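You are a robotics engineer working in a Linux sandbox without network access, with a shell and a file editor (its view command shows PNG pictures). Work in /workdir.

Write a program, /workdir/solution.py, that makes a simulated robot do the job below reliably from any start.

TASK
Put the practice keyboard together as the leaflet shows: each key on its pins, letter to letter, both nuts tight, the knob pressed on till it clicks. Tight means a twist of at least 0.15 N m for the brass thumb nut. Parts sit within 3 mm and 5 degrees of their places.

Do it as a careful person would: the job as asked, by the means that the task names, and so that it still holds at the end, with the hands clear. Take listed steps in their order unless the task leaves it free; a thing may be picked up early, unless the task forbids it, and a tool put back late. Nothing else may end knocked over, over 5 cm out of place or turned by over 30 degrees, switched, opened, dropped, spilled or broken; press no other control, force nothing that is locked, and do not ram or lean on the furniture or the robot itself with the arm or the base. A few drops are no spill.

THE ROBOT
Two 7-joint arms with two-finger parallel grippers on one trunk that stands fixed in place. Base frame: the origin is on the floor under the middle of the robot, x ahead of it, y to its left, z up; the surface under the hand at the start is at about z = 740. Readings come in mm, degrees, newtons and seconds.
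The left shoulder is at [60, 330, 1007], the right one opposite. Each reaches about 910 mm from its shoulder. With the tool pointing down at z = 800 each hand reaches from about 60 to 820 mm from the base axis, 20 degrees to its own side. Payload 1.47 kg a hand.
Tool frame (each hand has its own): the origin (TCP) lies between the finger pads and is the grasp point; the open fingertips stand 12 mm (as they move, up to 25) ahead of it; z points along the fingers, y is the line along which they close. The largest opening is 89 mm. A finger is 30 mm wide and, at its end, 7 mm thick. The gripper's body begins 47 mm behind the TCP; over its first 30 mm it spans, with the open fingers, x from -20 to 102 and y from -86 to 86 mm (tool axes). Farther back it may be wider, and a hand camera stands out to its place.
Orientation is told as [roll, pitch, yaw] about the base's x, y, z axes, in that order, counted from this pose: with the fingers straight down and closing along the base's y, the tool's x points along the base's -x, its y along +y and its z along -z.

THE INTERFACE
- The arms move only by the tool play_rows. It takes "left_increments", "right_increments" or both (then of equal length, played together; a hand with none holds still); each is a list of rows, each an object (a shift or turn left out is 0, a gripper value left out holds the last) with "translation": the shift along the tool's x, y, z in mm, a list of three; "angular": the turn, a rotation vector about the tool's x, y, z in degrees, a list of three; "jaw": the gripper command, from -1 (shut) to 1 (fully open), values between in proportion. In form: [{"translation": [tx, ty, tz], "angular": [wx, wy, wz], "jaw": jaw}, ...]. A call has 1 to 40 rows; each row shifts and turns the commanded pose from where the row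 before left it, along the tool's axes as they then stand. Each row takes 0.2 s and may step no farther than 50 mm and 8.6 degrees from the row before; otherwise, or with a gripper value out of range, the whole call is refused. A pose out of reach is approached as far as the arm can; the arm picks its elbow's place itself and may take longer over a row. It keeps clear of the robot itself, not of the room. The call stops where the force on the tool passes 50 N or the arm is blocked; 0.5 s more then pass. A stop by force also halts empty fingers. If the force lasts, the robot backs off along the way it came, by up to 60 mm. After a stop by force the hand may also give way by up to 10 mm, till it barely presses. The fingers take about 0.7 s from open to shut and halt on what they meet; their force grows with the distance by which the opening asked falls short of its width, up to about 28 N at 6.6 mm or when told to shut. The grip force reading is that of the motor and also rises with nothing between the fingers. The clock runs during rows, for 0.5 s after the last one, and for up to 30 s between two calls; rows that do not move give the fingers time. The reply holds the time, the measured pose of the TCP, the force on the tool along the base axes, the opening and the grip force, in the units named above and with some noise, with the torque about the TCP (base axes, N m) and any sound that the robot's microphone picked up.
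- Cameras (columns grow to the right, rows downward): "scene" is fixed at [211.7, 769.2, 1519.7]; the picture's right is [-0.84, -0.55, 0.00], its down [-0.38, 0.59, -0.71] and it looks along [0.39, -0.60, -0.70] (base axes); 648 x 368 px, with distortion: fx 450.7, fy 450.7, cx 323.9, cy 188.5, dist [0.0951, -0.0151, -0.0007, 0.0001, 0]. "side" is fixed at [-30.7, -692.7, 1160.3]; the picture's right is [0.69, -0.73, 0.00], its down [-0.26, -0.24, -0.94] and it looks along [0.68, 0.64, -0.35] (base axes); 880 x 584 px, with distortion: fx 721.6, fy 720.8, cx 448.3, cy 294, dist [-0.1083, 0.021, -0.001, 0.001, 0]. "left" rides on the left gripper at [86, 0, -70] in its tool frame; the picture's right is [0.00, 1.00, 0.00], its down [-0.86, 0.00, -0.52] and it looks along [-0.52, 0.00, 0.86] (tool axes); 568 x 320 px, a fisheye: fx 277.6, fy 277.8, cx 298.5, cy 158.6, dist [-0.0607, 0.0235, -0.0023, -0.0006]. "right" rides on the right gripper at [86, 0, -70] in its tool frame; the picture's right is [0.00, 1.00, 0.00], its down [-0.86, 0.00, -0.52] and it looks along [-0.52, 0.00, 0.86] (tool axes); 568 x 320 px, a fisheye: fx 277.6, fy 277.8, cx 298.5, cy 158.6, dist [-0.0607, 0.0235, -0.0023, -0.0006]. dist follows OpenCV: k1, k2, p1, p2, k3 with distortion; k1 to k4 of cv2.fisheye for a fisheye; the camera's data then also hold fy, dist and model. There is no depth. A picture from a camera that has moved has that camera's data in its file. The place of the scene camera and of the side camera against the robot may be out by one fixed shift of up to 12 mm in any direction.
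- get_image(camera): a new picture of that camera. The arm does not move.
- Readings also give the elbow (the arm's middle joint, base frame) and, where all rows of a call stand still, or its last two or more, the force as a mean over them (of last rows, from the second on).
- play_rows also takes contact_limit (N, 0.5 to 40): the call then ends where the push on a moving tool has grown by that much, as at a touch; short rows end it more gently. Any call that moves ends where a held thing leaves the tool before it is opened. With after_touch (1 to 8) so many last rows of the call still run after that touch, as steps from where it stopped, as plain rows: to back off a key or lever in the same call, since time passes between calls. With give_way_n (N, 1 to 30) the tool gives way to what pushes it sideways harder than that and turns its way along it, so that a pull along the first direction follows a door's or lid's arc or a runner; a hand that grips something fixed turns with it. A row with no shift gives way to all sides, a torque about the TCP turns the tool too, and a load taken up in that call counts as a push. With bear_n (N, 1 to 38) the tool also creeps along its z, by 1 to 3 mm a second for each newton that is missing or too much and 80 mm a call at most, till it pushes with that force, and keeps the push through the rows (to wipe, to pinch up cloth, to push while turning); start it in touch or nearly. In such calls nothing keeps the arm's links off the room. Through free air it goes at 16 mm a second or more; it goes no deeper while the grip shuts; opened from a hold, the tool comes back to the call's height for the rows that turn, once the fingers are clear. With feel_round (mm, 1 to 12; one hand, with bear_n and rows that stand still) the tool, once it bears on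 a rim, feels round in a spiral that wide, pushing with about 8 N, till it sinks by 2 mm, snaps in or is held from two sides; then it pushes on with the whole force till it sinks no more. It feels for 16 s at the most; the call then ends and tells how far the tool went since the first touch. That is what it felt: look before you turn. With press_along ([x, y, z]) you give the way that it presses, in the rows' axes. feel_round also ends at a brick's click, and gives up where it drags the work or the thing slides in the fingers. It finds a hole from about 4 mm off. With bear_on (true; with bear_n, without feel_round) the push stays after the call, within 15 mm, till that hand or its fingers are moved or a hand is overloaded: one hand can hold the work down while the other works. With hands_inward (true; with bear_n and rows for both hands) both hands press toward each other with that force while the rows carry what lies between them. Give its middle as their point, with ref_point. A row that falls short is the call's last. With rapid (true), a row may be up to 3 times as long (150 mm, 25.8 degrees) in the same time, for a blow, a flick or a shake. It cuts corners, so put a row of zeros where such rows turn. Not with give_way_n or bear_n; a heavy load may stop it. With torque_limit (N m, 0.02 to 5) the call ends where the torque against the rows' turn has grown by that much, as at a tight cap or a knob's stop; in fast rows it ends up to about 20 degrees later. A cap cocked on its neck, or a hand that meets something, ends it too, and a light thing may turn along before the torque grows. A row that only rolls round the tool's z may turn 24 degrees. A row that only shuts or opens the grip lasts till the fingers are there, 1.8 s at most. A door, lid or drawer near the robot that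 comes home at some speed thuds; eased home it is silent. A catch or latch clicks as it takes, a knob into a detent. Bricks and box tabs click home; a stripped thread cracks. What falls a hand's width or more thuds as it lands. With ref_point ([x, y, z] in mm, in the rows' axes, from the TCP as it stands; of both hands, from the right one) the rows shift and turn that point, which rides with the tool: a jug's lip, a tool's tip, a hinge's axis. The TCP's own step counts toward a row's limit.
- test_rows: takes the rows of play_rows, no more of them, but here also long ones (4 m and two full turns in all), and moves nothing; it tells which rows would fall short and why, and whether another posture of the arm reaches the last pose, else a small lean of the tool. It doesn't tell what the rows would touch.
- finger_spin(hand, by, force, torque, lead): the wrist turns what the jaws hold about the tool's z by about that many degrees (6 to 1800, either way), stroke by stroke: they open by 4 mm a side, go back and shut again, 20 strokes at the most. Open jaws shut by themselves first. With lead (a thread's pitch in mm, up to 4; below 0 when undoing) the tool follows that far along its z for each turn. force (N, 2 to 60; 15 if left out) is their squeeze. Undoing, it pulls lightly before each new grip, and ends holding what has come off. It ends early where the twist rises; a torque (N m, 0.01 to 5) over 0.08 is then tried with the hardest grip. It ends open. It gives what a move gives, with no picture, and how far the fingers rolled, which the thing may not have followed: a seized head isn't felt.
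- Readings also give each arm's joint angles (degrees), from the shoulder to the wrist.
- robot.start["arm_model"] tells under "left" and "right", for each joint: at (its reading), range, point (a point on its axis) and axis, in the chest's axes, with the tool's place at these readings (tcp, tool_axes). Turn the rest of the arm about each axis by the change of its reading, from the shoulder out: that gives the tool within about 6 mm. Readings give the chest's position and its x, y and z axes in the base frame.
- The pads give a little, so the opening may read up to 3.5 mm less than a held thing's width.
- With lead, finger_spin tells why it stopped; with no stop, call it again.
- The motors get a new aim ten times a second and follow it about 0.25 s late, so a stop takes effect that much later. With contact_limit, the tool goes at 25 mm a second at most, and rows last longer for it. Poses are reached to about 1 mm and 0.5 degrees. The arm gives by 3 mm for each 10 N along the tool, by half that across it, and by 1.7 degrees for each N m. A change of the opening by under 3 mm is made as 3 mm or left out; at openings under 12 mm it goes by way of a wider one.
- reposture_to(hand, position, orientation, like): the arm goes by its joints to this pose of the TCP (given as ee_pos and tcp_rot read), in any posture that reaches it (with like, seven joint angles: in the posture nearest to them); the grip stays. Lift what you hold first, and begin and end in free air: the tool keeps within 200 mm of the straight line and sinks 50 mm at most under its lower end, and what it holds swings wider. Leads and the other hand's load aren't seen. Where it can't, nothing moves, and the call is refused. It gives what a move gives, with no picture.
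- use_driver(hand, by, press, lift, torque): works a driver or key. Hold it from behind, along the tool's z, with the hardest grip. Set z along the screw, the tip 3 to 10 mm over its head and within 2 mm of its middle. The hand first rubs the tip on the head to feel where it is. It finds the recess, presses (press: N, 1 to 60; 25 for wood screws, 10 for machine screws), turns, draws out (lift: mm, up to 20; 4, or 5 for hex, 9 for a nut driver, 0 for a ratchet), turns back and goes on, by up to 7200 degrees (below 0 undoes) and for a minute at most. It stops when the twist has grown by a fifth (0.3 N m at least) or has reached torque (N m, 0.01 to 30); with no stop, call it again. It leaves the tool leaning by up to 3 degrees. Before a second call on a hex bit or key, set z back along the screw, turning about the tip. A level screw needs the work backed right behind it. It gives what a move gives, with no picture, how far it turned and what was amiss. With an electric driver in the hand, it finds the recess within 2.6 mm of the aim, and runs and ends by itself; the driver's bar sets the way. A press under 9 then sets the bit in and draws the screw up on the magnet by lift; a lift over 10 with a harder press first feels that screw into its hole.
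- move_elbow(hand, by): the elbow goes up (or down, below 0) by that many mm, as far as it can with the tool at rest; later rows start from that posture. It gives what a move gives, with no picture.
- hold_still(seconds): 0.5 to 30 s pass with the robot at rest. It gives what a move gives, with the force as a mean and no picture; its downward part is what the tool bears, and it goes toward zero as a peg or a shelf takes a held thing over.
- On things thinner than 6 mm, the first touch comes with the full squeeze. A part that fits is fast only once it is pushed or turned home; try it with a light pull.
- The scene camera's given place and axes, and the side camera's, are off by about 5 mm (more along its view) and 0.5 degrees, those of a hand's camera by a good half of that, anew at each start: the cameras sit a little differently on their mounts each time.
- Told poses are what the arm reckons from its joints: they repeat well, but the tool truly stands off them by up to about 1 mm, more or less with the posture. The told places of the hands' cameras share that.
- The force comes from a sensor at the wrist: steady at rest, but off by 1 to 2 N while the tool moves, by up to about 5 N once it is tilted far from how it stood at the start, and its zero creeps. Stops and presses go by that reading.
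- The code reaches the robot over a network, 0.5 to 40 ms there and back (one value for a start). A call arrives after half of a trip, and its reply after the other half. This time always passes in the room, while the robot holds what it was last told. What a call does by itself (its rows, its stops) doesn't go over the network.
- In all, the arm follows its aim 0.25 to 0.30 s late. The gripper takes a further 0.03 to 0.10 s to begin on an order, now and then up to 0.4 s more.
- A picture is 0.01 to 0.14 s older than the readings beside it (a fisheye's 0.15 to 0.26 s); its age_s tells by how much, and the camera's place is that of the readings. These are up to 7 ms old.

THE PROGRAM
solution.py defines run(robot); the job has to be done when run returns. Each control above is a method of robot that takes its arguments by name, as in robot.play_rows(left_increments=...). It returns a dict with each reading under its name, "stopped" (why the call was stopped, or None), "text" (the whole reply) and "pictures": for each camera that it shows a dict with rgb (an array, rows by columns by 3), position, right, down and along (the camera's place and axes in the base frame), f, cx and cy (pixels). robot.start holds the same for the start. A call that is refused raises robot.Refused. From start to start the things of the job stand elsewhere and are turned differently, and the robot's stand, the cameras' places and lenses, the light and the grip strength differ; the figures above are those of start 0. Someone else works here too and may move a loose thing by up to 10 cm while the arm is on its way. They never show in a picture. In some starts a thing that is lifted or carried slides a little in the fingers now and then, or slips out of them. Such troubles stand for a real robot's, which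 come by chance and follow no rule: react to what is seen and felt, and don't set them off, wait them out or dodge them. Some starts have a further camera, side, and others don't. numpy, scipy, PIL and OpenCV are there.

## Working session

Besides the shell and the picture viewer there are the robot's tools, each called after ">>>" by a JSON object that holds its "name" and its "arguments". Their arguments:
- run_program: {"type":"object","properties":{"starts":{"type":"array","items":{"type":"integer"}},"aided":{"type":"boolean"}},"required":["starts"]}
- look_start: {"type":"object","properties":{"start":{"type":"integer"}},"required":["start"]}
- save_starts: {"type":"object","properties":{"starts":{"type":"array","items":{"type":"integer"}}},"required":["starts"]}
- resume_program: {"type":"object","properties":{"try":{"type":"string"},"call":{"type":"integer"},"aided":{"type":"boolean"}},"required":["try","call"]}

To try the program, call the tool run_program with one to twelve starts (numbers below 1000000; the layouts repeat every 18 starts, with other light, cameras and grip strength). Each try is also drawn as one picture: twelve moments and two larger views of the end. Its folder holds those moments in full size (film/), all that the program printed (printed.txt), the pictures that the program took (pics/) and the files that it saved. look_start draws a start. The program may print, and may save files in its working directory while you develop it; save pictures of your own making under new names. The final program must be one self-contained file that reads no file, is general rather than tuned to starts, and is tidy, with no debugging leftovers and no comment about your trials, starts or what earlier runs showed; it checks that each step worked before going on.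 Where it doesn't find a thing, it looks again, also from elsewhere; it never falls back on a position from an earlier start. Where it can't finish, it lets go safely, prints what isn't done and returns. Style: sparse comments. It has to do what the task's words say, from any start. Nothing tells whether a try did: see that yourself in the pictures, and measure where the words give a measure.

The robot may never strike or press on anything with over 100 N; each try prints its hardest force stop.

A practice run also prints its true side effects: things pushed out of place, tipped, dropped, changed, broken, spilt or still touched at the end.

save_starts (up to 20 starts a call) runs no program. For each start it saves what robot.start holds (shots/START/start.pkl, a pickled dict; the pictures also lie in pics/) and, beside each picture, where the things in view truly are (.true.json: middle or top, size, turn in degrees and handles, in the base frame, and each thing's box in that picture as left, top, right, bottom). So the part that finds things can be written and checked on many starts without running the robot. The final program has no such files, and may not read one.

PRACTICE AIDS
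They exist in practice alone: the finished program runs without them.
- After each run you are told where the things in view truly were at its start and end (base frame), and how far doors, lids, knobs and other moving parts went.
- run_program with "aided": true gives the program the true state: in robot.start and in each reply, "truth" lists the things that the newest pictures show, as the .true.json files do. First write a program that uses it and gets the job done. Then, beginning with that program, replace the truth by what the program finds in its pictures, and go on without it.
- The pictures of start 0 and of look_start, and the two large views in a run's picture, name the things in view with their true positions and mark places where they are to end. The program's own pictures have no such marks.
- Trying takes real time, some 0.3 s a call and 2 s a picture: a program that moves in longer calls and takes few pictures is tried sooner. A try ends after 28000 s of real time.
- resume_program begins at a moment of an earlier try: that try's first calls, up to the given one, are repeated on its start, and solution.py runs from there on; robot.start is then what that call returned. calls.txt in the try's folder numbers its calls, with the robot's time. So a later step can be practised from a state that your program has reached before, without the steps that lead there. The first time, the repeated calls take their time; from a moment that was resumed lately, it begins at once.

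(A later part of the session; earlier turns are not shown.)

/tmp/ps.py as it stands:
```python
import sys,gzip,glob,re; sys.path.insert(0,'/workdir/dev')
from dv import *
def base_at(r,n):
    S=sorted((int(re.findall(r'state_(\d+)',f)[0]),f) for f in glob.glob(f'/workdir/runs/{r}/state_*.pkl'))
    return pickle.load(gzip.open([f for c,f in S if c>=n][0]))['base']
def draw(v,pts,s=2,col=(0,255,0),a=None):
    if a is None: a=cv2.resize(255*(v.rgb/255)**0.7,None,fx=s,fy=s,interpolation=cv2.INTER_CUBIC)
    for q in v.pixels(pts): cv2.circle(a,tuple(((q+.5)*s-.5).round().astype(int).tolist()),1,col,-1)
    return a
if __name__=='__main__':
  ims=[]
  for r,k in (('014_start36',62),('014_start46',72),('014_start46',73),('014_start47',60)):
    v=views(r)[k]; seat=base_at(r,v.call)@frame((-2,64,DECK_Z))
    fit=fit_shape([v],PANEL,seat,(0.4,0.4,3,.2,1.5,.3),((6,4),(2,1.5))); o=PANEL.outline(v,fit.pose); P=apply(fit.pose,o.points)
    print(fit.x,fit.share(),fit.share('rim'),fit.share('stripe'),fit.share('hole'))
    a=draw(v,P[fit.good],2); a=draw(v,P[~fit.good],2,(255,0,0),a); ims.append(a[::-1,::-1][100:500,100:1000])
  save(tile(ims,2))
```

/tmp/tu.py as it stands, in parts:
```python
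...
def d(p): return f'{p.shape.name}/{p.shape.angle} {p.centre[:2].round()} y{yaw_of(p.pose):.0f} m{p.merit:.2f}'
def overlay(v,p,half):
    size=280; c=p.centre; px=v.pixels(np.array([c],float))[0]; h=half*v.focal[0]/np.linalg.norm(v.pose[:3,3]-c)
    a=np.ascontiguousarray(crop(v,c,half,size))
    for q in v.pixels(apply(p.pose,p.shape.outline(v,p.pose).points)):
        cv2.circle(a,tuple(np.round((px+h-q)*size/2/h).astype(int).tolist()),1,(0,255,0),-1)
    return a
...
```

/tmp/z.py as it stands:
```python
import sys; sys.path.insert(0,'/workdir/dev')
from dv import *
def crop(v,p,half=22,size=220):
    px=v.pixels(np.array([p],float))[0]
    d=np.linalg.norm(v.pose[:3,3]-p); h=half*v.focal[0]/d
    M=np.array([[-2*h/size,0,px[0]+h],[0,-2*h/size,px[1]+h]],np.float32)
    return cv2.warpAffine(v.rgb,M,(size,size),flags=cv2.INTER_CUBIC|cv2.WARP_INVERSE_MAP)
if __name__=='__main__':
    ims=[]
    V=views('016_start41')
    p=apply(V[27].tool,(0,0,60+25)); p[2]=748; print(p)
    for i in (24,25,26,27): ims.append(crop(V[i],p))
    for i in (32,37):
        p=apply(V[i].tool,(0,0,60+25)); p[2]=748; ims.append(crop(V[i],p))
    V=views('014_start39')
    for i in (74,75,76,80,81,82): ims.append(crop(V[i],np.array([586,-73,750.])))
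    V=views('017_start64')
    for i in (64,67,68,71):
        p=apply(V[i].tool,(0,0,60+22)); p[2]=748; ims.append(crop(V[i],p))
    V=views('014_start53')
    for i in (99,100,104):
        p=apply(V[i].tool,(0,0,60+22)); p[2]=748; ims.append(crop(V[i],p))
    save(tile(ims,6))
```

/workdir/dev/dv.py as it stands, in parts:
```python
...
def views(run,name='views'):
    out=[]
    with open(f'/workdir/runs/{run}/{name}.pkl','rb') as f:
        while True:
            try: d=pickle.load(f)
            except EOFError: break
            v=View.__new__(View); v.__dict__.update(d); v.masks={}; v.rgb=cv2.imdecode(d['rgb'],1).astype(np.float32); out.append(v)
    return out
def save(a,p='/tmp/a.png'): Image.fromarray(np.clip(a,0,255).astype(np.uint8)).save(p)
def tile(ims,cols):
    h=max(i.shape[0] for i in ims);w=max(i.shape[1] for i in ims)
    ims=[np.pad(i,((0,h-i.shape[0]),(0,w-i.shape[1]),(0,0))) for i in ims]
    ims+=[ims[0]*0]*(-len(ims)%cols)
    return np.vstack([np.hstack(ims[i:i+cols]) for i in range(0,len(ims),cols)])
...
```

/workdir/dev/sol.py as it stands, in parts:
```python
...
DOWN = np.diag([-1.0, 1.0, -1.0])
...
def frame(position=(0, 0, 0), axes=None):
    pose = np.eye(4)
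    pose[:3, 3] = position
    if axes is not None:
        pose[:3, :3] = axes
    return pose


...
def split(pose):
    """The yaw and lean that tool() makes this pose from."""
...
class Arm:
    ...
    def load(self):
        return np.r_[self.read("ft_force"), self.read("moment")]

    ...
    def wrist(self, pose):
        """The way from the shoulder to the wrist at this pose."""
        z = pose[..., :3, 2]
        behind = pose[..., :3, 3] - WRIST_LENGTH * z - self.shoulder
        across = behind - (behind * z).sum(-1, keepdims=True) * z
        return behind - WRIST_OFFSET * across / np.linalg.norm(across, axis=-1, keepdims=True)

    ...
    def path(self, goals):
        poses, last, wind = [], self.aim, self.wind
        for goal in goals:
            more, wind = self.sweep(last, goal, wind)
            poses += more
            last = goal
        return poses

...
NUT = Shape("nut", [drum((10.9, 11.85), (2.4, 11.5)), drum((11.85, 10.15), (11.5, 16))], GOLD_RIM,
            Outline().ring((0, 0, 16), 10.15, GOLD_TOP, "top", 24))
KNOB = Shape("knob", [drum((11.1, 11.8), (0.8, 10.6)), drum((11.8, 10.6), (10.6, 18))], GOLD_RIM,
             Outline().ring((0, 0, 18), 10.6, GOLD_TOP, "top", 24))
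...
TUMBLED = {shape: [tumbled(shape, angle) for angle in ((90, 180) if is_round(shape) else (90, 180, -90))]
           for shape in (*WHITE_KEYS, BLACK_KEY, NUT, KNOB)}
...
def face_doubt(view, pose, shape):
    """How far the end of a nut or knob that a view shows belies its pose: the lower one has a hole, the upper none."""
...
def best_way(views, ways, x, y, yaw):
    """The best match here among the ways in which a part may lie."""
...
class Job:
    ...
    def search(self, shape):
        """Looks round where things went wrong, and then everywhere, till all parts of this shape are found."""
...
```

```bash
ls /tmp/*.py /tmp/*.sh; cat /tmp/q.py; cat /tmp/tu.py; cat /tmp/m.py; cat /tmp/dr.sh; cat /tmp/f.sh; cat /tmp/rg.py; cat /workdir/dev/dv.py
```

```text
/tmp/b.py
/tmp/bk.py
/tmp/bk2.py
/tmp/bk3.py
/tmp/bk4.py
/tmp/bt.py
/tmp/c.py
/tmp/dr.sh
/tmp/e.py
/tmp/f.sh
/tmp/k.py
/tmp/m.py
/tmp/m2.py
/tmp/mo.py
/tmp/mt.py
/tmp/n2.py
/tmp/nuts.py
/tmp/p.py
/tmp/pj.py
/tmp/post.py
/tmp/ps.py
/tmp/q.py
/tmp/rg.py
/tmp/sl.py
/tmp/sw.py
/tmp/t.py
/tmp/tu.py
/tmp/z.py
import sys; sys.path.insert(0,'/tmp')
from tu import *
sol.log=print
def at(r,c,n=1):
    V=views(r); i=max(k for k,v in enumerate(V) if v.call<=c); return V[i-n+1:i+1]
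ims=[]
for r,s,p,c in (('020_start7',TUMBLED[KNOB][0],(715.9,386,107),612),('020_start11',TUMBLED[KNOB][0],(719,393.6,117),818)):
    v=at(r,c)[0]; pose=lying(s,*p); q=refound(v,s,pose); print(d(q),face_doubt(v,q.pose,s))
    ims+=[overlay(v,Part(s,pose),22),overlay(v,q,22)]
V=at('020_start6',159,3); q=best_way(V,TUMBLED[BLACK_KEY],438,20,176); ims+=[overlay(v,q,70) for v in V]
save(tile(ims,4))
import sys,time; sys.path.insert(0,'/tmp')
from ps import *
from z import crop
def d(p): return f'{p.shape.name}/{p.shape.angle} {p.centre[:2].round()} y{yaw_of(p.pose):.0f} m{p.merit:.2f}'
def overlay(v,p,half):
    size=280; c=p.centre; px=v.pixels(np.array([c],float))[0]; h=half*v.focal[0]/np.linalg.norm(v.pose[:3,3]-c)
    a=np.ascontiguousarray(crop(v,c,half,size))
    for q in v.pixels(apply(p.pose,p.shape.outline(v,p.pose).points)):
        cv2.circle(a,tuple(np.round((px+h-q)*size/2/h).astype(int).tolist()),1,(0,255,0),-1)
    return a
if __name__=='__main__':
  for s in (WHITE_KEYS[6],WHITE_KEYS[1],BLACK_KEY,PANEL,NUT,KNOB):
    for w in TUMBLED[s]: print(s.name,w.angle,w.low.round(1),w.high.round(1),turn_of(w.roll[:3,:3]),fitting_hold(w)[0][:3,3],round(fitting_hold(w)[1],1),[round(offering_pose(w,k)[2,2],1) for k in(1,-1)])
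  ims=[]
  for r,ks,shape in (('017_start63',(52,53,54),WHITE_KEYS[6]),('017_start68',(26,27,28),BLACK_KEY),('016_start41',(24,25,26),NUT),('014_start39',(74,75,76),NUT)):
    V=[views(r)[k] for k in ks]; t=time.time(); ch=Chart(V); base=Part(BASE,base_at(r,V[0].call)); ch.clear_off(base)
    STOCK={s:len(p) for s,p in STEPS}; parts=choose_parts(find_parts(V,ch,STOCK,[]),STOCK,base)
    print(r,[d(p) for p in parts if p.shape is shape])
    for p in parts:
        if p.merit>.55: ch.clear_off(p)
    G=guess_tumbled(V,ch,shape); print('  ',[d(p) for p in G],round(time.time()-t,1))
    if G:
        p=max(G,key=merit_of); print('  ',[d(polished(V,rated(V,w,lying(w,*p.centre[:2],yaw_of(p.pose))))) for w in TUMBLED[shape]])
        ims+=[overlay(v,p,22 if is_round(shape) else 90) for v in V]
  save(tile(ims,6))
import sys; sys.path.insert(0,'/workdir/dev')
from dv import *
# usage: m.py RUN:i,j,k RUN:... [-c cols] [-s scale] [-z] (z = zoom on the fingers)
a=sys.argv[1:]; cols=3; s=1.0; z=False; ims=[]
while a:
    x=a.pop(0)
    if x=='-c': cols=int(a.pop(0))
    elif x=='-s': s=float(a.pop(0))
    elif x=='-z': z=True
    else:
        r,i=x.split(':'); V=views(r)
        for k in i.split(','):
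            im=up(V[int(k)])
            if z: im=255*(np.clip(im[0:260,190:350],0,255)/255)**0.7
            im=np.ascontiguousarray(cv2.resize(im,None,fx=s,fy=s,interpolation=cv2.INTER_CUBIC))
            cv2.putText(im,f'{r[-2:]}:{k}',(4,im.shape[0]-6),0,.6,(255,255,0),2); ims.append(im)
save(tile(ims,cols))
for r in "$@"; do echo "== $r"; grep -h "TROUBLE\|missed\|handed\|inspect\|ways\|drag\|DR[IO]\|DONE\|LOST\|GAVE\|unflip\|travel\|fetch" /workdir/runs/$r/log.txt | grep -v provoked | sed 's/np.float64//g; s/array//g; s/  */ /g; s/\[ /[/g; s/^\[\([0-9]*\) [0-9]*\]/\1/' | awk '/ ways /{$1="";$2="";w=$0;next} /inspect/{print $0 " |" w; next} /handed/{print $1,$2,$3,$4,$5; next} /fetch/{print $1,$2,$3,$4,$5,$6; next} {print}' | cut -c1-150; done
# f.sh RUN from to [grep -v pattern]
sed 's/np.float64//g; s/array//g; s/  */ /g; s/\[ /[/g' /workdir/runs/$1/log.txt | awk -v a=$2 -v b=$3 '{n=substr($1,2)+0} n>=a && n<=b' | grep -v "checkpoint\|base \[0. 0.${4:+\|$4}" | cut -c1-${W:-170}
import sys,time; sys.path.insert(0,'/tmp')
from ps import *
T=pickle.load(open('/tmp/takes.pkl','rb'))
def mk(d):
    v=View.__new__(View); v.__dict__.update(d); v.masks={}; v.rgb=v.rgb.astype(np.float32); return v
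S={s.name:s for s in TUMBLED}; M={}
for r,k,name,pose,d,tr,sp in T:
    s=S[name]
    if not is_round(s): continue
    v=mk(d); p=refound(v,s,pose); f=face_doubt(v,p.pose,s)
    M.setdefault(name,[]).append((p.merit,f))
    if f>.2 or p.merit<.6: print(r,k,name,round(p.merit,2),round(f,2))
for n,m in M.items(): print(n,len(m),np.percentile(m,(0,5,50,95,100),axis=0).T.round(2).tolist())
import pickle, glob, json, numpy as np, cv2, sys, os
from PIL import Image
os.system('cd /workdir/dev; cat p[0-9]*.py > sol.py')
import sol
from sol import *
np.set_printoptions(precision=2,suppress=True,linewidth=180)
def views(run,name='views'):
    out=[]
    with open(f'/workdir/runs/{run}/{name}.pkl','rb') as f:
        while True:
            try: d=pickle.load(f)
            except EOFError: break
            v=View.__new__(View); v.__dict__.update(d); v.masks={}; v.rgb=cv2.imdecode(d['rgb'],1).astype(np.float32); out.append(v)
    return out
def save(a,p='/tmp/a.png'): Image.fromarray(np.clip(a,0,255).astype(np.uint8)).save(p)
def tile(ims,cols):
    h=max(i.shape[0] for i in ims);w=max(i.shape[1] for i in ims)
    ims=[np.pad(i,((0,h-i.shape[0]),(0,w-i.shape[1]),(0,0))) for i in ims]
    ims+=[ims[0]*0]*(-len(ims)%cols)
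    return np.vstack([np.hstack(ims[i:i+cols]) for i in range(0,len(ims),cols)])
def up(v,s=1.0):
    a=v.rgb if hasattr(v,'rgb') else v
    return cv2.resize(np.ascontiguousarray(a[::-1,::-1]),None,fx=s,fy=s,interpolation=cv2.INTER_CUBIC)
def truth(start):
    T={}
    for f in glob.glob(f'/workdir/shots/{start%18}/pics/*.true.json'):
        for t in json.load(open(f))['things']: T[(t['name'],tuple(t['centre']))]=t
    return list(T.values())
```

```bash
cd /workdir; sh /tmp/dr.sh 020_start7 020_start11 020_start6 | cut -c1-170
```

```text
== 020_start7
50 DRILL black key
59 DROP black key 0 [681.3 -153.3 885.5]
86 inspect black key -90 -> -90 3 0.72 [697.27 -143.68 745.27] -103 |  0:0.19 90:0.51 180:0.24 -90:0.72
86 fetch black key right 73
112 handed left 16.1 12.0
133 DROP black key 47 [366.8 69.7 885.4]
142 travel right 343 3 [245.89 69.1 937.48]
145 travel right 375 4 [311.6 113.62 937.48]
148 travel right 168 3 [320. -340. 1090.]
150 inspect black key 0 -> 0 0 0.99 [264.32 125.42 753.08] 72 |  0:0.19 90:0.51 180:0.24 -90:0.72
161 DONE black key 0
161 DRILL F
171 DROP F 0 [653. -214. 881.2]
197 inspect F 180 -> 180 3 0.81 [709.84 -251.15 748.5 ] -73 |  0:0.13 90:0.31 180:0.81 -90:0.36
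204 missed 0.0 0.0
206 TROUBLE the fingers missed the F [724.6 -251.1 786.6]
230 inspect F 180 -> 180 3 0.77 [690.18 -189.49 748.43] -76 |  0:0.11 90:0.31 180:0.77 -90:0.34
230 fetch F right 18 [5.04
255 handed right 12.5 22.4
260 travel left 460 3 [408. 105.89 787.13]
275 DONE F 1
275 DRILL low C
275 fetch low C left 21
297 DROP low C 69 [515.1 410.6 881.1]
306 travel left 150 2 [398.91 389.27 937.48]
309 travel left 175 2 [459.8 366.48 937.48]
321 inspect low C -90 -> -90 3 0.8 [455.31 399.63 751.84] 45 |  0:-0.09 90:0.52 180:0.41 -90:0.80
321 fetch low C left 22
345 handed left 16.1 22.4
364 DONE low C 0
364 DRILL A
376 DROP A 51 [580.6 -264.1 880.6]
400 inspect A 180 -> 180 3 0.74 [513.67 -305.45 748.33] 74 |  0:0.18 90:0.38 180:0.74 -90:0.28
413 handed right 12.5 22.4
418 travel left 462 2 [424.11 310. 787.13]
433 DONE A 0
433 DRILL nut
445 DROP nut 56 [510.6 -176.6 876.6]
469 inspect nut 180 -> 180 3 0.84 [484.85 -152.25 747.77] 90 |  0:0.26 90:0.59 180:0.84
469 inspect nut 90 -> 90 0 0.78 [531.7 -439.1 751.65] -180 |  0:0.26 90:0.59 180:0.84
492 inspect nut 90 -> 90 3 0.65 [674.63 315.95 751.87] -98 |  0:0.53 90:0.65 180:0.09
513 inspect nut 0 -> 0 3 0.84 [676.65 291.13 748.85] -91 |  0:0.84 90:0.63 180:0.27
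513 fetch nut right 180 [0.
514 travel right 299 3 [530.58 -439.03 827.57]
517 TROUBLE the nut is not where it was [530.4 -439.2 828.2]
519 travel right 610 4 [557.17 -413.39 937.48]
523 travel right 199 3 [417.17 -413.39 937.48]
529 inspect nut 0 -> 0 0 0.79 [533.03 -440.84 748.95] 0 |  0:0.84 90:0.63 180:0.27
541 DROP nut 59 [677.1 291.1 875.3]
565 inspect nut 0 -> 0 3 0.84 [679.68 308.7 748.9 ] -1 |  0:0.84 90:0.64 180:0.28
576 DONE nut 1
576 DRILL knob
585 DROP knob 0 [717.1 376.3 876.8]
609 inspect knob 0 -> 90 3 0.65 [715.91 386.02 751.61] 107 |  0:0.36 90:0.65 180:-0.10
609 fetch knob left 25 [0.
612 TROUBLE the knob is not where it was [716.3 385.7 827.5]
632 inspect knob 0 -> 90 3 0.69 [716.05 385.93 751.5 ] 108 |  0:0.36 90:0.69 180:-0.11
632 fetch knob left 25 [0.
635 TROUBLE the knob is not where it was [716. 385.8 828.4]
655 inspect knob 0 -> 90 3 0.74 [715.93 385.99 751.65] 110 |  0:0.35 90:0.74 180:-0.10
655 fetch knob left 25 [0.
658 TROUBLE the knob is not where it was [716.7 386.1 827.9]
678 inspect knob 0 -> 90 3 0.74 [716.05 386.24 751.69] 110 |  0:0.36 90:0.74 180:-0.10
678 fetch knob left 25 [0.
681 TROUBLE the knob is not where it was [716.4 386.2 828. ]
701 inspect knob 0 -> 90 3 0.69 [715.7 385.87 751.61] 110 |  0:0.33 90:0.69 180:-0.10
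701 fetch knob left 25 [0.
704 TROUBLE the knob is not where it was [715.8 385.5 827.9]
724 inspect knob 0 -> 90 3 0.69 [716.23 386.52 751.83] 105 |  0:0.34 90:0.69 180:-0.12
724 fetch knob left 25 [0.
755 inspect knob 0 -> 0 3 0.92 [602.34 314.62 748.94] -90 |  0:0.92 90:0.51 180:0.33
764 DROP knob 0 [602.4 315.8 877.1]
788 inspect knob 0 -> 0 3 0.93 [606.51 299.13 748.78] 2 |  0:0.93 90:0.51 180:0.35
799 DONE knob 5
== 020_start11
51 DRILL black key
62 DROP black key 56 [460. -228.2 885.8]
86 inspect black key 0 -> 0 3 1.04 [453.81 -249.9 752.96] -150 |  0:1.04 90:0.37 180:0.54 -90:0.40
97 DROP black key 67 [447.6 -239.1 885.4]
121 inspect black key 90 -> 90 3 0.92 [438.33 -254.01 745.22] -150 |  0:0.33 90:0.92 180:0.35 -90:0.59
134 handed right 16.0 12.2
153 DONE black key 0
153 DRILL low C
153 fetch low C left 38
175 DROP low C 62 [516.4 314.2 879.8]
199 inspect low C 180 -> 180 3 0.89 [456.56 295.42 748.12] 78 |  0:0.11 90:0.31 180:0.89 -90:0.47
212 handed left 13.3 22.4
216 travel right 452 2 [430. -168. 787.13]
231 DONE low C 0
231 DRILL B
231 fetch B left 83 [5.04
256 DROP B 63 [516.2 312.5 880.1]
280 inspect B 90 -> 90 3 0.83 [452.73 298.51 751.2 ] 46 |  0:-0.12 90:0.83 180:0.35 -90:0.47
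280 fetch B left 58 [0.
306 handed right 16.0 22.4
326 DONE B 0
326 DRILL E
334 TROUBLE the E slipped [552.8 566. 785.1]
355 inspect E 0 -> 0 3 0.92 [511.14 552.16 747.78] 110 |  0:0.92 90:0.49 180:0.59 -90:0.33
366 DROP E 63 [553.4 567.1 879.9]
388 travel left 103 3 [776.06 397.91 937.48]
447 inspect E 90 -> 90 0 0.51 [820.54 36.33 751.6 ] -1 |  0:0.92 90:0.49 180:0.59 -90:0.33
447 drag E left 1720 [819.8 -10.66 787.39] [-36. 0. 0.]
447 TROUBLE the E cannot be taken where it lies [290.8 348.7 937. ]
449 travel left 681 3 [839.13 36.33 937.48]
452 travel left 680 4 [699.13 36.33 937.48]
455 travel left 238 3 [764.83 -8.19 937.48]
458 travel left 237 2 [332.3 137.98 937.48]
464 travel left 103 3 [776.06 397.91 937.48]
523 inspect E 90 -> 90 0 0.5 [820.74 35.84 751.41] -1 |  0:0.92 90:0.49 180:0.59 -90:0.33
523 drag E left 1721 [819.94 -11.15 787.2 ] [-36. 0. 0.]
523 TROUBLE the E cannot be taken where it lies [290.8 349.2 937.4]
525 travel left 682 3 [839.33 35.84 937.48]
528 travel left 680 4 [699.33 35.84 937.48]
531 travel left 238 3 [765.03 -8.68 937.48]
534 travel left 236 2 [332.3 137.98 937.48]
540 travel left 103 3 [776.06 397.91 937.48]
599 LOST E
599 DRILL nut
610 DROP nut 55 [412.5 2. 876.9]
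634 inspect nut 0 -> 0 3 0.93 [400.98 -7.32 748.82] 0 |  0:0.93 90:0.56 180:0.29
645 DROP nut 48 [401.2 -6.2 875. ]
671 inspect nut 90 -> 0 3 0.76 [571.73 -293.27 748.97] -166 |  0:0.76 90:0.65 180:0.29
680 inspect nut 180 -> 180 3 0.87 [397.76 -41.03 747.86] 90 |  0:0.27 90:0.64 180:0.87
701 inspect nut 90 -> 90 3 0.79 [601.55 -196.32 752.01] 121 |  0:0.51 90:0.79 180:0.03
722 inspect nut 0 -> 0 3 0.62 [605.07 -220.83 749.24] 120 |  0:0.62 90:0.56 180:0.23
733 DONE nut 0
733 DRILL knob
746 DROP knob 64 [699.3 406.7 878.2]
770 inspect knob 0 -> 0 3 0.86 [763.99 495.55 748.81] -1 |  0:0.86 90:0.54 180:0.25
770 fetch knob left 22 [-2.18
790 DROP knob 0 [698.3 431.6 877.6]
815 inspect knob 0 -> 90 3 0.79 [719.06 393.62 751.4 ] 117 |  0:0.41 90:0.79 180:-0.07
815 fetch knob left 24 [0.
818 TROUBLE the knob is not where it was [719.2 394.1 827.2]
839 inspect knob 0 -> 90 3 0.73 [719.15 394.26 751.59] 117 |  0:0.39 90:0.73 180:-0.07
839 fetch knob left 24 [0.
842 TROUBLE the knob is not where it was [718.3 393.4 827.8]
863 inspect knob 0 -> 90 3 0.77 [718.96 393.75 751.37] 117 |  0:0.38 90:0.77 180:-0.06
863 fetch knob left 24 [0.
866 TROUBLE the knob is not where it was [718.2 394.4 827.6]
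887 inspect knob 0 -> 90 3 0.83 [718.93 394.47 751.51] 118 |  0:0.40 90:0.83 180:-0.05
887 fetch knob left 24 [0.
890 TROUBLE the knob is not where it was [718. 393.8 828. ]
911 inspect knob 0 -> 90 3 0.73 [718.99 394.29 751.48] 117 |  0:0.39 90:0.73 180:-0.07
911 fetch knob left 24 [0.
914 TROUBLE the knob is not where it was [718.8 393.5 827.8]
935 inspect knob 0 -> 90 3 0.77 [718.97 394.39 751.58] 119 |  0:0.41 90:0.77 180:-0.07
935 fetch knob left 24 [0.
938 TROUBLE the knob is not where it was [719.3 394.1 827.9]
938 GAVEUP knob
== 020_start6
53 DRILL black key
64 DROP black key 67 [516.2 -146.7 885.9]
88 inspect black key -90 -> -90 3 0.9 [486.89 -153.19 745.26] -174 |  0:0.17 90:0.58 180:0.25 -90:0.90
88 fetch black key right 176
115 handed left 16.0 11.9
135 DROP black key 50 [481.2 10.6 886. ]
159 inspect black key 90 -> 90 3 0.48 [438.44 20.14 746.45] 176 |  0:0.22 90:0.48 180:0.38 -90:0.34
199 inspect black key 90 -> 90 3 0.43 [438.69 20.2 746.32] 175 |  0:0.26 90:0.43 180:0.31 -90:0.32
239 inspect black key 90 -> 90 3 0.47 [438.68 20.07 746.4 ] 176 |  0:0.26 90:0.47 180:0.33 -90:0.36
239 LOST black key
239 DRILL D
250 DROP D 58 [698. -318.4 879.7]
297 inspect D 90 -> 90 0 0.6 [679.77 -415.36 752.28] 95 |  0:0.26 90:0.47 180:0.33 -90:0.36
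297 fetch D right 214 [3.16
297 travel right 562 3 [748.41 -395.12 830.82]
304 travel right 144 2 [691.7 -332.77 788.32]
321 handed right 16.0 22.4
340 DONE D 0
340 DRILL F
340 fetch F right 129 [-8.5
364 DROP F 69 [676.1 -301.2 879.4]
380 inspect F 180 -> 180 0 0.77 [635.43 -401.77 748.54] 64 |  0:0.26 90:0.47 180:0.33 -90:0.36
380 fetch F right 35 [5.04
404 handed right 12.2 22.4
409 travel left 455 2 [454. 192. 787.13]
424 DONE F 0
424 DRILL G
435 DROP G 58 [472.4 333.4 882.1]
459 inspect G 0 -> 0 3 0.93 [356.5 359.06 748.14] -6 |  0:0.93 90:0.31 180:0.54 -90:0.33
470 DONE G 0
470 DRILL nut
482 DROP nut 56 [682.7 -180.9 874.7]
507 inspect nut 0 -> 90 3 0.67 [691.88 -213.5 751.96] -74 |  0:0.38 90:0.67 180:-0.09
507 fetch nut right 22 [0.
539 inspect nut 0 -> 0 3 0.68 [675.49 -196.82 749.08] 120 |  0:0.68 90:0.51 180:0.22
550 DROP nut 54 [675.8 -197.6 874.5]
575 inspect nut 180 -> 180 3 0.87 [674.46 -266.35 747.59] 90 |  0:0.24 90:0.56 180:0.87
596 inspect nut 90 -> 90 3 0.19 [578.42 -193.7 751.62] 57 |  0:0.15 90:0.19 180:-0.12
596 fetch nut left 79 [-10.28
604 travel left 109 2 [639.13 -122.91 788.6 ]
620 DONE nut 0
620 DRILL knob
632 DROP knob 67 [497.1 420.8 877.8]
656 inspect knob 0 -> 0 3 0.88 [594.06 430.26 748.85] 0 |  0:0.88 90:0.48 180:0.25
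666 DROP knob 0 [592.8 430.4 877. ]
691 inspect knob 0 -> 0 3 0.88 [597.42 432.73 748.91] 1 |  0:0.88 90:0.49 180:0.24
702 DONE knob 0
```

```bash
cat > /tmp/q.py <<'E'
import sys; sys.path.insert(0,'/tmp')
from tu import *
sol.log=lambda *a:0
def at(r,c,n=1):
    V=views(r); i=max(k for k,v in enumerate(V) if v.call<=c); return V[i-n+1:i+1]
ims=[]
for r,s,p,c,c2 in (('020_start7',TUMBLED[KNOB][0],(715.9,386,107),609,612),('020_start11',TUMBLED[KNOB][0],(719,393.6,117),815,818),('020_start11',TUMBLED[NUT][0],(601.5,-196.3,121),701,704)):
    V=at(r,c,3)+at(r,c2); q=best_way(V[:3],[s],*p); print(d(q),[round(float(face_doubt(v,q.pose,s)),2) for v in V])
    ims+=[overlay(v,q,20) for v in V]
save(tile(ims,4))
E
python3 /tmp/q.py
```

```text
knob/90 [716. 386.] y108 m0.70 [0.11, 0.0, 0.0, 0.24]
knob/90 [719. 394.] y117 m0.83 [0.0, 0.0, 0.0, 0.88]
nut/90 [ 602. -196.] y121 m0.79 [0.0, 0.0, 0.0, 0.0]
```

View /tmp/a.png

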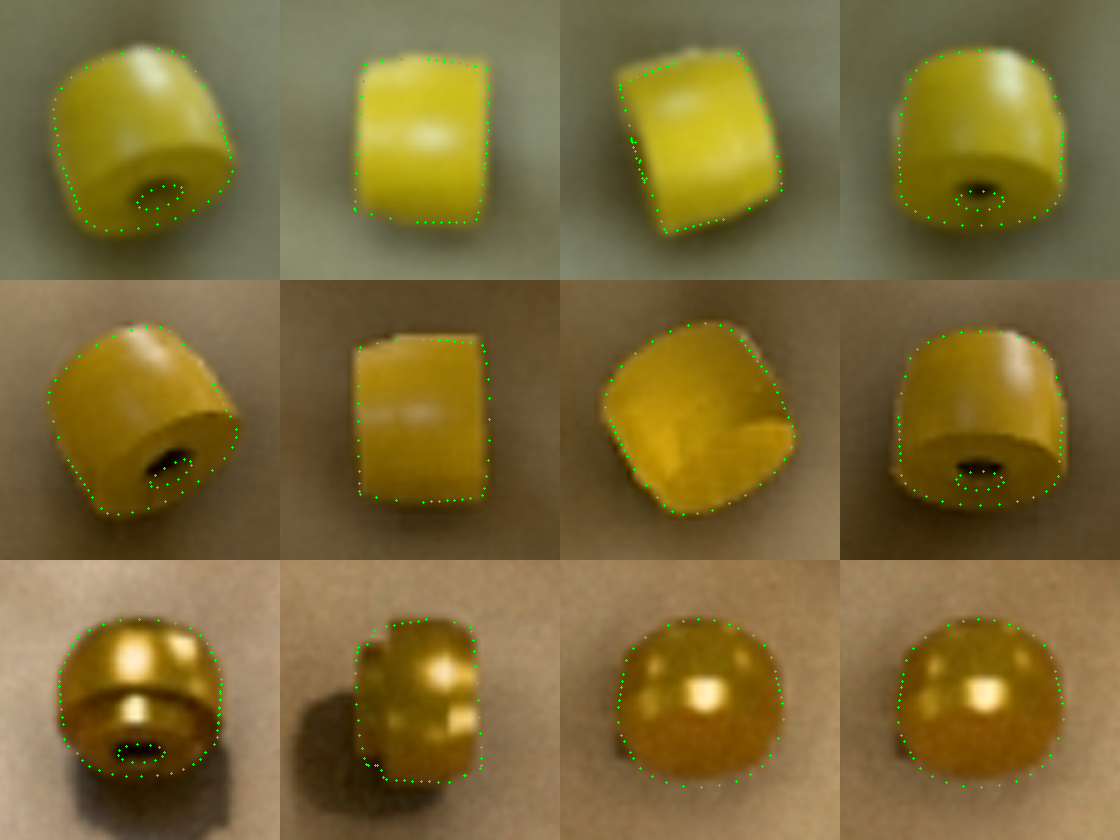

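```bash
cd /workdir; python3 - <<'E'
import pickle,numpy as np
s=pickle.load(open('shots/0/start.pkl','rb'))
print(s['arm_model']['left']['range'])
E
cat /tmp/post.py | head -30; grep -l "out of reach" runs/01[4-9]*/mycalls.txt runs/020*/mycalls.txt; grep -h "out of reach" runs/01[4-9]*/mycalls.txt runs/020*/mycalls.txt | cut -c1-330 | awk 'NR%3==1' | head -20
```

```text
[[-175.0, 175.0], [-116.0, 118.0], [-175.0, 175.0], [-3.0, 181.0], [-175.0, 175.0], [-95.0, 178.0], [-175.0, 175.0]]
import re,sys,glob,numpy as np
for pat in sys.argv[1:]:
  for f in sorted(glob.glob(f'/workdir/runs/{pat}/mycalls.txt')):
    odd={}; lo=999; hi5=0; hi6=0; prev={}
    for l in open(f):
        m=re.search(r"'(left|right)",l)
        t=re.sub(r'\{.*?\}','',l); g=re.findall(r'\[[^\]]*\]',t)
        if not m or len(g)<6: continue
        try: j=eval(g[4]); assert len(j)==7
        except: continue
        h=m.group(1); o=abs(j[4])>85 or j[5]<10
        if o!=odd.get(h,False): print(' ',f.split('/')[3],l.split()[0],h,'ODD' if o else 'ok ',g[0],g[1],g[4].replace(', ',' '), '<-',prev.get(h) if o else '')
        odd[h]=o; lo=min(lo,j[5]); hi5=max(hi5,abs(j[4])); hi6=max(hi6,j[5]); prev[h]=g[0]+g[1]
    print(f.split('/')[3],'min j6',lo,'max j6',hi6,'max |j5|',hi5)
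runs/014_start38/mycalls.txt
runs/018_start0/mycalls.txt
runs/019_start1/mycalls.txt
runs/019_start10/mycalls.txt
runs/019_start11/mycalls.txt
runs/019_start2/mycalls.txt
runs/019_start4/mycalls.txt
runs/019_start7/mycalls.txt
runs/020_start2/mycalls.txt
557 1176.4 move_elbow {'hand': 'left', 'by': 102.46716292253471} [665.0, 530.7, 831.5] [0.0, 0.1, -0.1] [0.8, 0.6, 0.3] [-0.1, 0.12, 0.01] 59.6 0.0 [-172.7, -46.7, 143.4, 80.5, 29.3, 62.5, 145.6] [303.9, 329.9, 1177.0] left hand out of reach, approached as far as the arm can: row 1
427 788.3 move_elbow {'hand': 'left', 'by': 37.584101659980576} [471.4, 652.8, 832.3] [-0.3, -0.1, -4.4] [0.5, 0.1, -0.5] [0.02, 0.09, 0.01] 59.6 0.0 [-171.0, -30.7, 128.0, 113.2, 31.3, 51.4, 116.1] [242.1, 343.0, 1243.0] left hand out of reach, approached as far as the arm can: row 1
822 1459.0 play_rows {'right_increments': 6} [539.0, -185.7, 809.0] [0.3, -22.6, -125.1] [-0.5, 0.1, -0.3] [0.01, -0.06, 0.04] 23.2 27.5 [-152.6, -79.4, 149.4, 25.4, -164.0, -95.9, 140.3] [335.0, -217.0, 1017.0] right hand out of reach, approached as far as the arm can: row 3 (row 3: joint 6 at its end (1 is at the shoulder); sh
787 1435.6 play_rows {'right_increments': 10} [698.0, -142.4, 876.6] [25.8, 0.2, -14.5] [-0.4, 0.8, -0.4] [-0.11, -0.07, -0.04] 24.0 27.7 [-166.3, -36.1, 175.2, 86.2, 34.1, 51.9, -175.4] [270.0, -283.0, 1213.1] right hand out of reach, approached as far as the arm can: row 4 (row 4: joint 3, 7 at its end (1 is at the shoulder); 
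846 1524.7 move_elbow {'hand': 'right', 'by': 204.012951925881} [645.4, -119.5, 937.5] [-0.1, 6.0, 0.0] [0.3, 1.1, -0.5] [-0.15, 0.03, 0.02] 88.8 0.0 [-146.9, -104.0, 21.0, 66.7, 149.5, 143.4, -175.7] [318.2, -184.1, 984.1] right hand out of reach, approached as far as the arm can: row 1 | stops so far: 1
858 1537.3 play_rows {'right_increments': 6} [574.1, -119.1, 938.1] [-0.2, 6.0, 0.1] [0.2, 1.2, -0.2] [-0.16, 0.01, 0.02] 88.8 0.0 [-144.8, -115.8, 14.6, 90.3, 152.7, 156.9, -175.6] [300.8, -176.0, 925.2] right hand out of reach, approached as far as the arm can: row 4 (row 4: joint 2, 7 at its end (1 is at the shoulder); short 
873 1554.3 move_elbow {'hand': 'right', 'by': 207.8934354880109} [644.7, -119.3, 937.3] [-0.1, 5.9, -0.1] [0.2, 0.9, -0.4] [-0.14, 0.03, 0.02] 88.8 0.0 [-146.9, -104.3, 20.8, 67.1, 149.9, 143.6, -175.4] [318.3, -184.1, 981.9] right hand out of reach, approached as far as the arm can: row 1 | stops so far: 1
885 1566.5 play_rows {'right_increments': 6} [572.5, -119.0, 939.3] [-0.2, 6.1, -0.3] [0.2, 1.1, -0.2] [-0.16, 0.02, 0.02] 88.8 0.0 [-144.6, -115.7, 14.6, 90.5, 152.4, 157.2, -175.5] [300.9, -175.0, 926.0] right hand out of reach, approached as far as the arm can: row 4 (row 4: joint 2, 7 at its end (1 is at the shoulder); short
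891 1573.8 play_rows {'right_increments': 12} [594.8, -154.3, 960.6] [0.0, 5.6, -2.5] [0.2, 1.0, -0.6] [-0.14, 0.03, 0.02] 88.8 0.0 [-150.4, -111.7, 13.2, 86.3, 154.6, 157.0, -175.6] [318.9, -197.0, 946.1] right hand out of reach, approached as far as the arm can: row 3 (row 3: the arm would meet the robot's body; short by 20.0 
466 827.7 play_rows {'left_increments': 10} [359.9, 110.0, 881.1] [42.2, 0.2, -97.3] [1.8, -1.3, 0.0] [0.16, 0.23, 0.11] 22.7 27.2 [-4.9, -36.1, 50.5, 171.9, -27.2, -1.8, 158.2] [-81.0, 277.0, 1263.9] left hand out of reach, approached as far as the arm can: row 6 (row 6: the arm would meet the robot's body; short by 0.0 mm and 
823 1619.4 play_rows {'left_increments': 9} [665.2, 550.9, 935.0] [0.3, 5.5, 41.9] [0.3, -0.2, 0.0] [0.06, 0.04, 0.01] 88.9 0.0 [-175.2, -53.7, 126.8, 56.5, 40.5, 91.1, -175.4] [316.9, 351.1, 1155.0] left hand out of reach, approached as far as the arm can: row 9 (row 9: joint 1, 7 at its end (1 is at the shoulder); short by 3.0
846 1664.6 move_elbow {'hand': 'left', 'by': 54.341392990357036} [613.2, 600.4, 827.5] [0.1, 23.7, 147.5] [0.1, 0.5, -0.3] [-0.04, 0.0, -0.02] 59.7 0.1 [-174.7, -41.8, 133.3, 98.6, 64.2, 58.2, -103.4] [285.1, 346.9, 1202.0] left hand out of reach, approached as far as the arm can: row 1
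880 1719.2 move_elbow {'hand': 'left', 'by': 67.29098511136777} [549.1, 578.0, 808.5] [-0.4, 49.9, 147.8] [-0.4, 0.9, -1.1] [-0.11, -0.13, -0.06] 60.0 0.0 [-173.2, -40.9, 124.6, 119.1, 96.2, 75.2, -135.9] [278.1, 346.8, 1209.0] left hand out of reach, approached as far as the arm can: row 1
930 1805.6 play_rows {'left_increments': 7} [690.1, 529.2, 937.2] [0.2, 5.9, 41.0] [0.5, -0.7, 0.1] [0.14, 0.06, -0.01] 88.9 0.0 [-175.6, -66.1, 106.7, 42.2, 62.2, 103.0, -174.9] [337.0, 359.0, 1111.9] left hand out of reach, approached as far as the arm can: row 6 (row 6: joint 1, 7 at its end (1 is at the shoulder); short by 1
219 413.9 move_elbow {'hand': 'left', 'by': 57.75081129638289} [201.4, 415.7, 840.8] [-0.2, 0.0, 81.1] [0.9, 0.1, 0.0] [-0.02, 0.14, 0.01] 89.0 0.1 [-1.9, -79.1, -41.9, 181.1, -42.1, 78.1, -100.0] [-220.8, 356.0, 1101.0] left hand out of reach, approached as far as the arm can: row 1
233 445.3 play_rows {'left_increments': 2} [196.4, 382.4, 831.3] [0.2, -0.1, 81.1] [0.9, -0.3, 0.3] [0.03, 0.14, 0.01] 38.7 0.1 [27.2, -115.8, -63.8, 181.2, -63.3, 115.5, -70.6] [-162.0, 497.2, 900.2] left hand out of reach, approached as far as the arm can: row 1 (row 1: joint 2, 4 at its end (1 is at the shoulder); short by 30
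255 467.5 play_rows {'left_increments': 6} [200.0, 390.3, 937.1] [-0.1, 5.6, 43.1] [0.8, 0.1, 0.7] [-0.02, 0.1, 0.0] 89.0 0.1 [-14.7, -68.4, -8.8, 166.6, -5.7, 86.6, -153.8] [-187.1, 274.0, 1162.9] left hand out of reach, approached as far as the arm can: row 3 (row 3: the arm would meet the robot's body; short by 28.0 mm and 4.
```

```bash
cat > /tmp/s.py <<'E'
import sys,re; sys.path.insert(0,'/workdir/dev')
from dv import *
class R: start=pickle.load(open('/workdir/shots/0/start.pkl','rb'))
A={n:Arm(R,n) for n in('left','right')}
for pat in sys.argv[1:]:
  for f in sorted(glob.glob(f'/workdir/runs/{pat}/mycalls.txt')):
    out=[]
    for l in open(f):
        m=re.search(r"'(left|right)",l)
        t=re.sub(r'\{.*?\}','',l); g=re.findall(r'\[[^\]]*\]',t)
        if not m or len(g)<6: continue
        try: j=eval(g[4]); assert len(j)==7
        except: continue
        a=A[m.group(1)]; p=frame(eval(g[0]),Rotation.from_euler('xyz',eval(g[1]),degrees=True).as_matrix()@DOWN)
        out.append((round(float(np.linalg.norm(a.wrist(p)))),j[3],l.split()[0],g[0],'reach' in l))
    print(f.split('/')[3],sorted(out)[0],[o[:4] for o in out if o[4] and o[0]<260][:3])
E
python3 /tmp/s.py '017*' '019*' '020*'
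```

```text
017_start54 (265, 154.4, '468', '[431.7, -63.9, 807.4]', False) []
017_start55 (223, 163.3, '481', '[350.5, 260.4, 782.2]', False) []
017_start56 (264, 155.7, '296', '[394.8, 385.9, 780.2]', False) []
017_start57 (244, 159.5, '95', '[351.3, -198.1, 779.3]', False) []
017_start58 (193, 168.9, '261', '[324.2, 283.0, 772.9]', False) []
017_start59 (171, 173.0, '263', '[304.2, 369.5, 773.1]', False) []
017_start60 (282, 152.2, '76', '[367.4, -147.5, 779.9]', False) []
017_start61 (231, 161.9, '217', '[341.4, 449.5, 772.9]', False) []
017_start62 (255, 157.4, '56', '[368.6, 211.7, 778.2]', False) []
017_start63 (212, 165.9, '282', '[322.1, 214.6, 773.7]', False) []
017_start64 (249, 158.6, '99', '[383.7, -296.6, 779.9]', False) []
017_start68 (260, 156.4, '291', '[291.3, 399.0, 937.9]', False) []
019_start1 (168, 174.4, '340', '[396.4, -121.7, 879.5]', False) []
019_start10 (149, 167.8, '516', '[411.8, 171.3, 879.8]', False) []
019_start11 (150, 175.5, '180', '[331.4, 123.7, 805.5]', False) []
019_start2 (151, 167.3, '87', '[433.9, -245.6, 885.3]', False) [(176, 171.9, '466', '[359.9, 110.0, 881.1]')]
019_start3 (137, 163.0, '990', '[422.1, 318.7, 859.0]', False) []
019_start4 (193, 168.7, '455', '[324.8, 282.7, 772.9]', False) []
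019_start6 (201, 166.5, '85', '[448.7, -148.0, 885.9]', False) []
019_start7 (229, 162.4, '474', '[341.7, 449.0, 771.3]', False) []
020_start1 (213, 164.6, '645', '[331.6, 301.5, 841.1]', False) []
020_start11 (254, 157.6, '445', '[290.3, 348.7, 936.7]', False) []
020_start2 (100, 181.2, '229', '[195.5, 382.0, 833.6]', False) [(120, 181.1, '219', '[201.4, 415.7, 840.8]'), (121, 181.0, '226', '[191.6, 429.7, 840.4]'), (100, 181.2, '230', '[195.5, 382.1, 833.6]')]
020_start4 (162, 173.3, '356', '[271.1, 377.4, 841.3]', False) []
020_start6 (217, 164.9, '464', '[352.3, 314.6, 773.2]', False) []
020_start7 (241, 160.1, '337', '[373.8, 281.2, 767.8]', False) []
```

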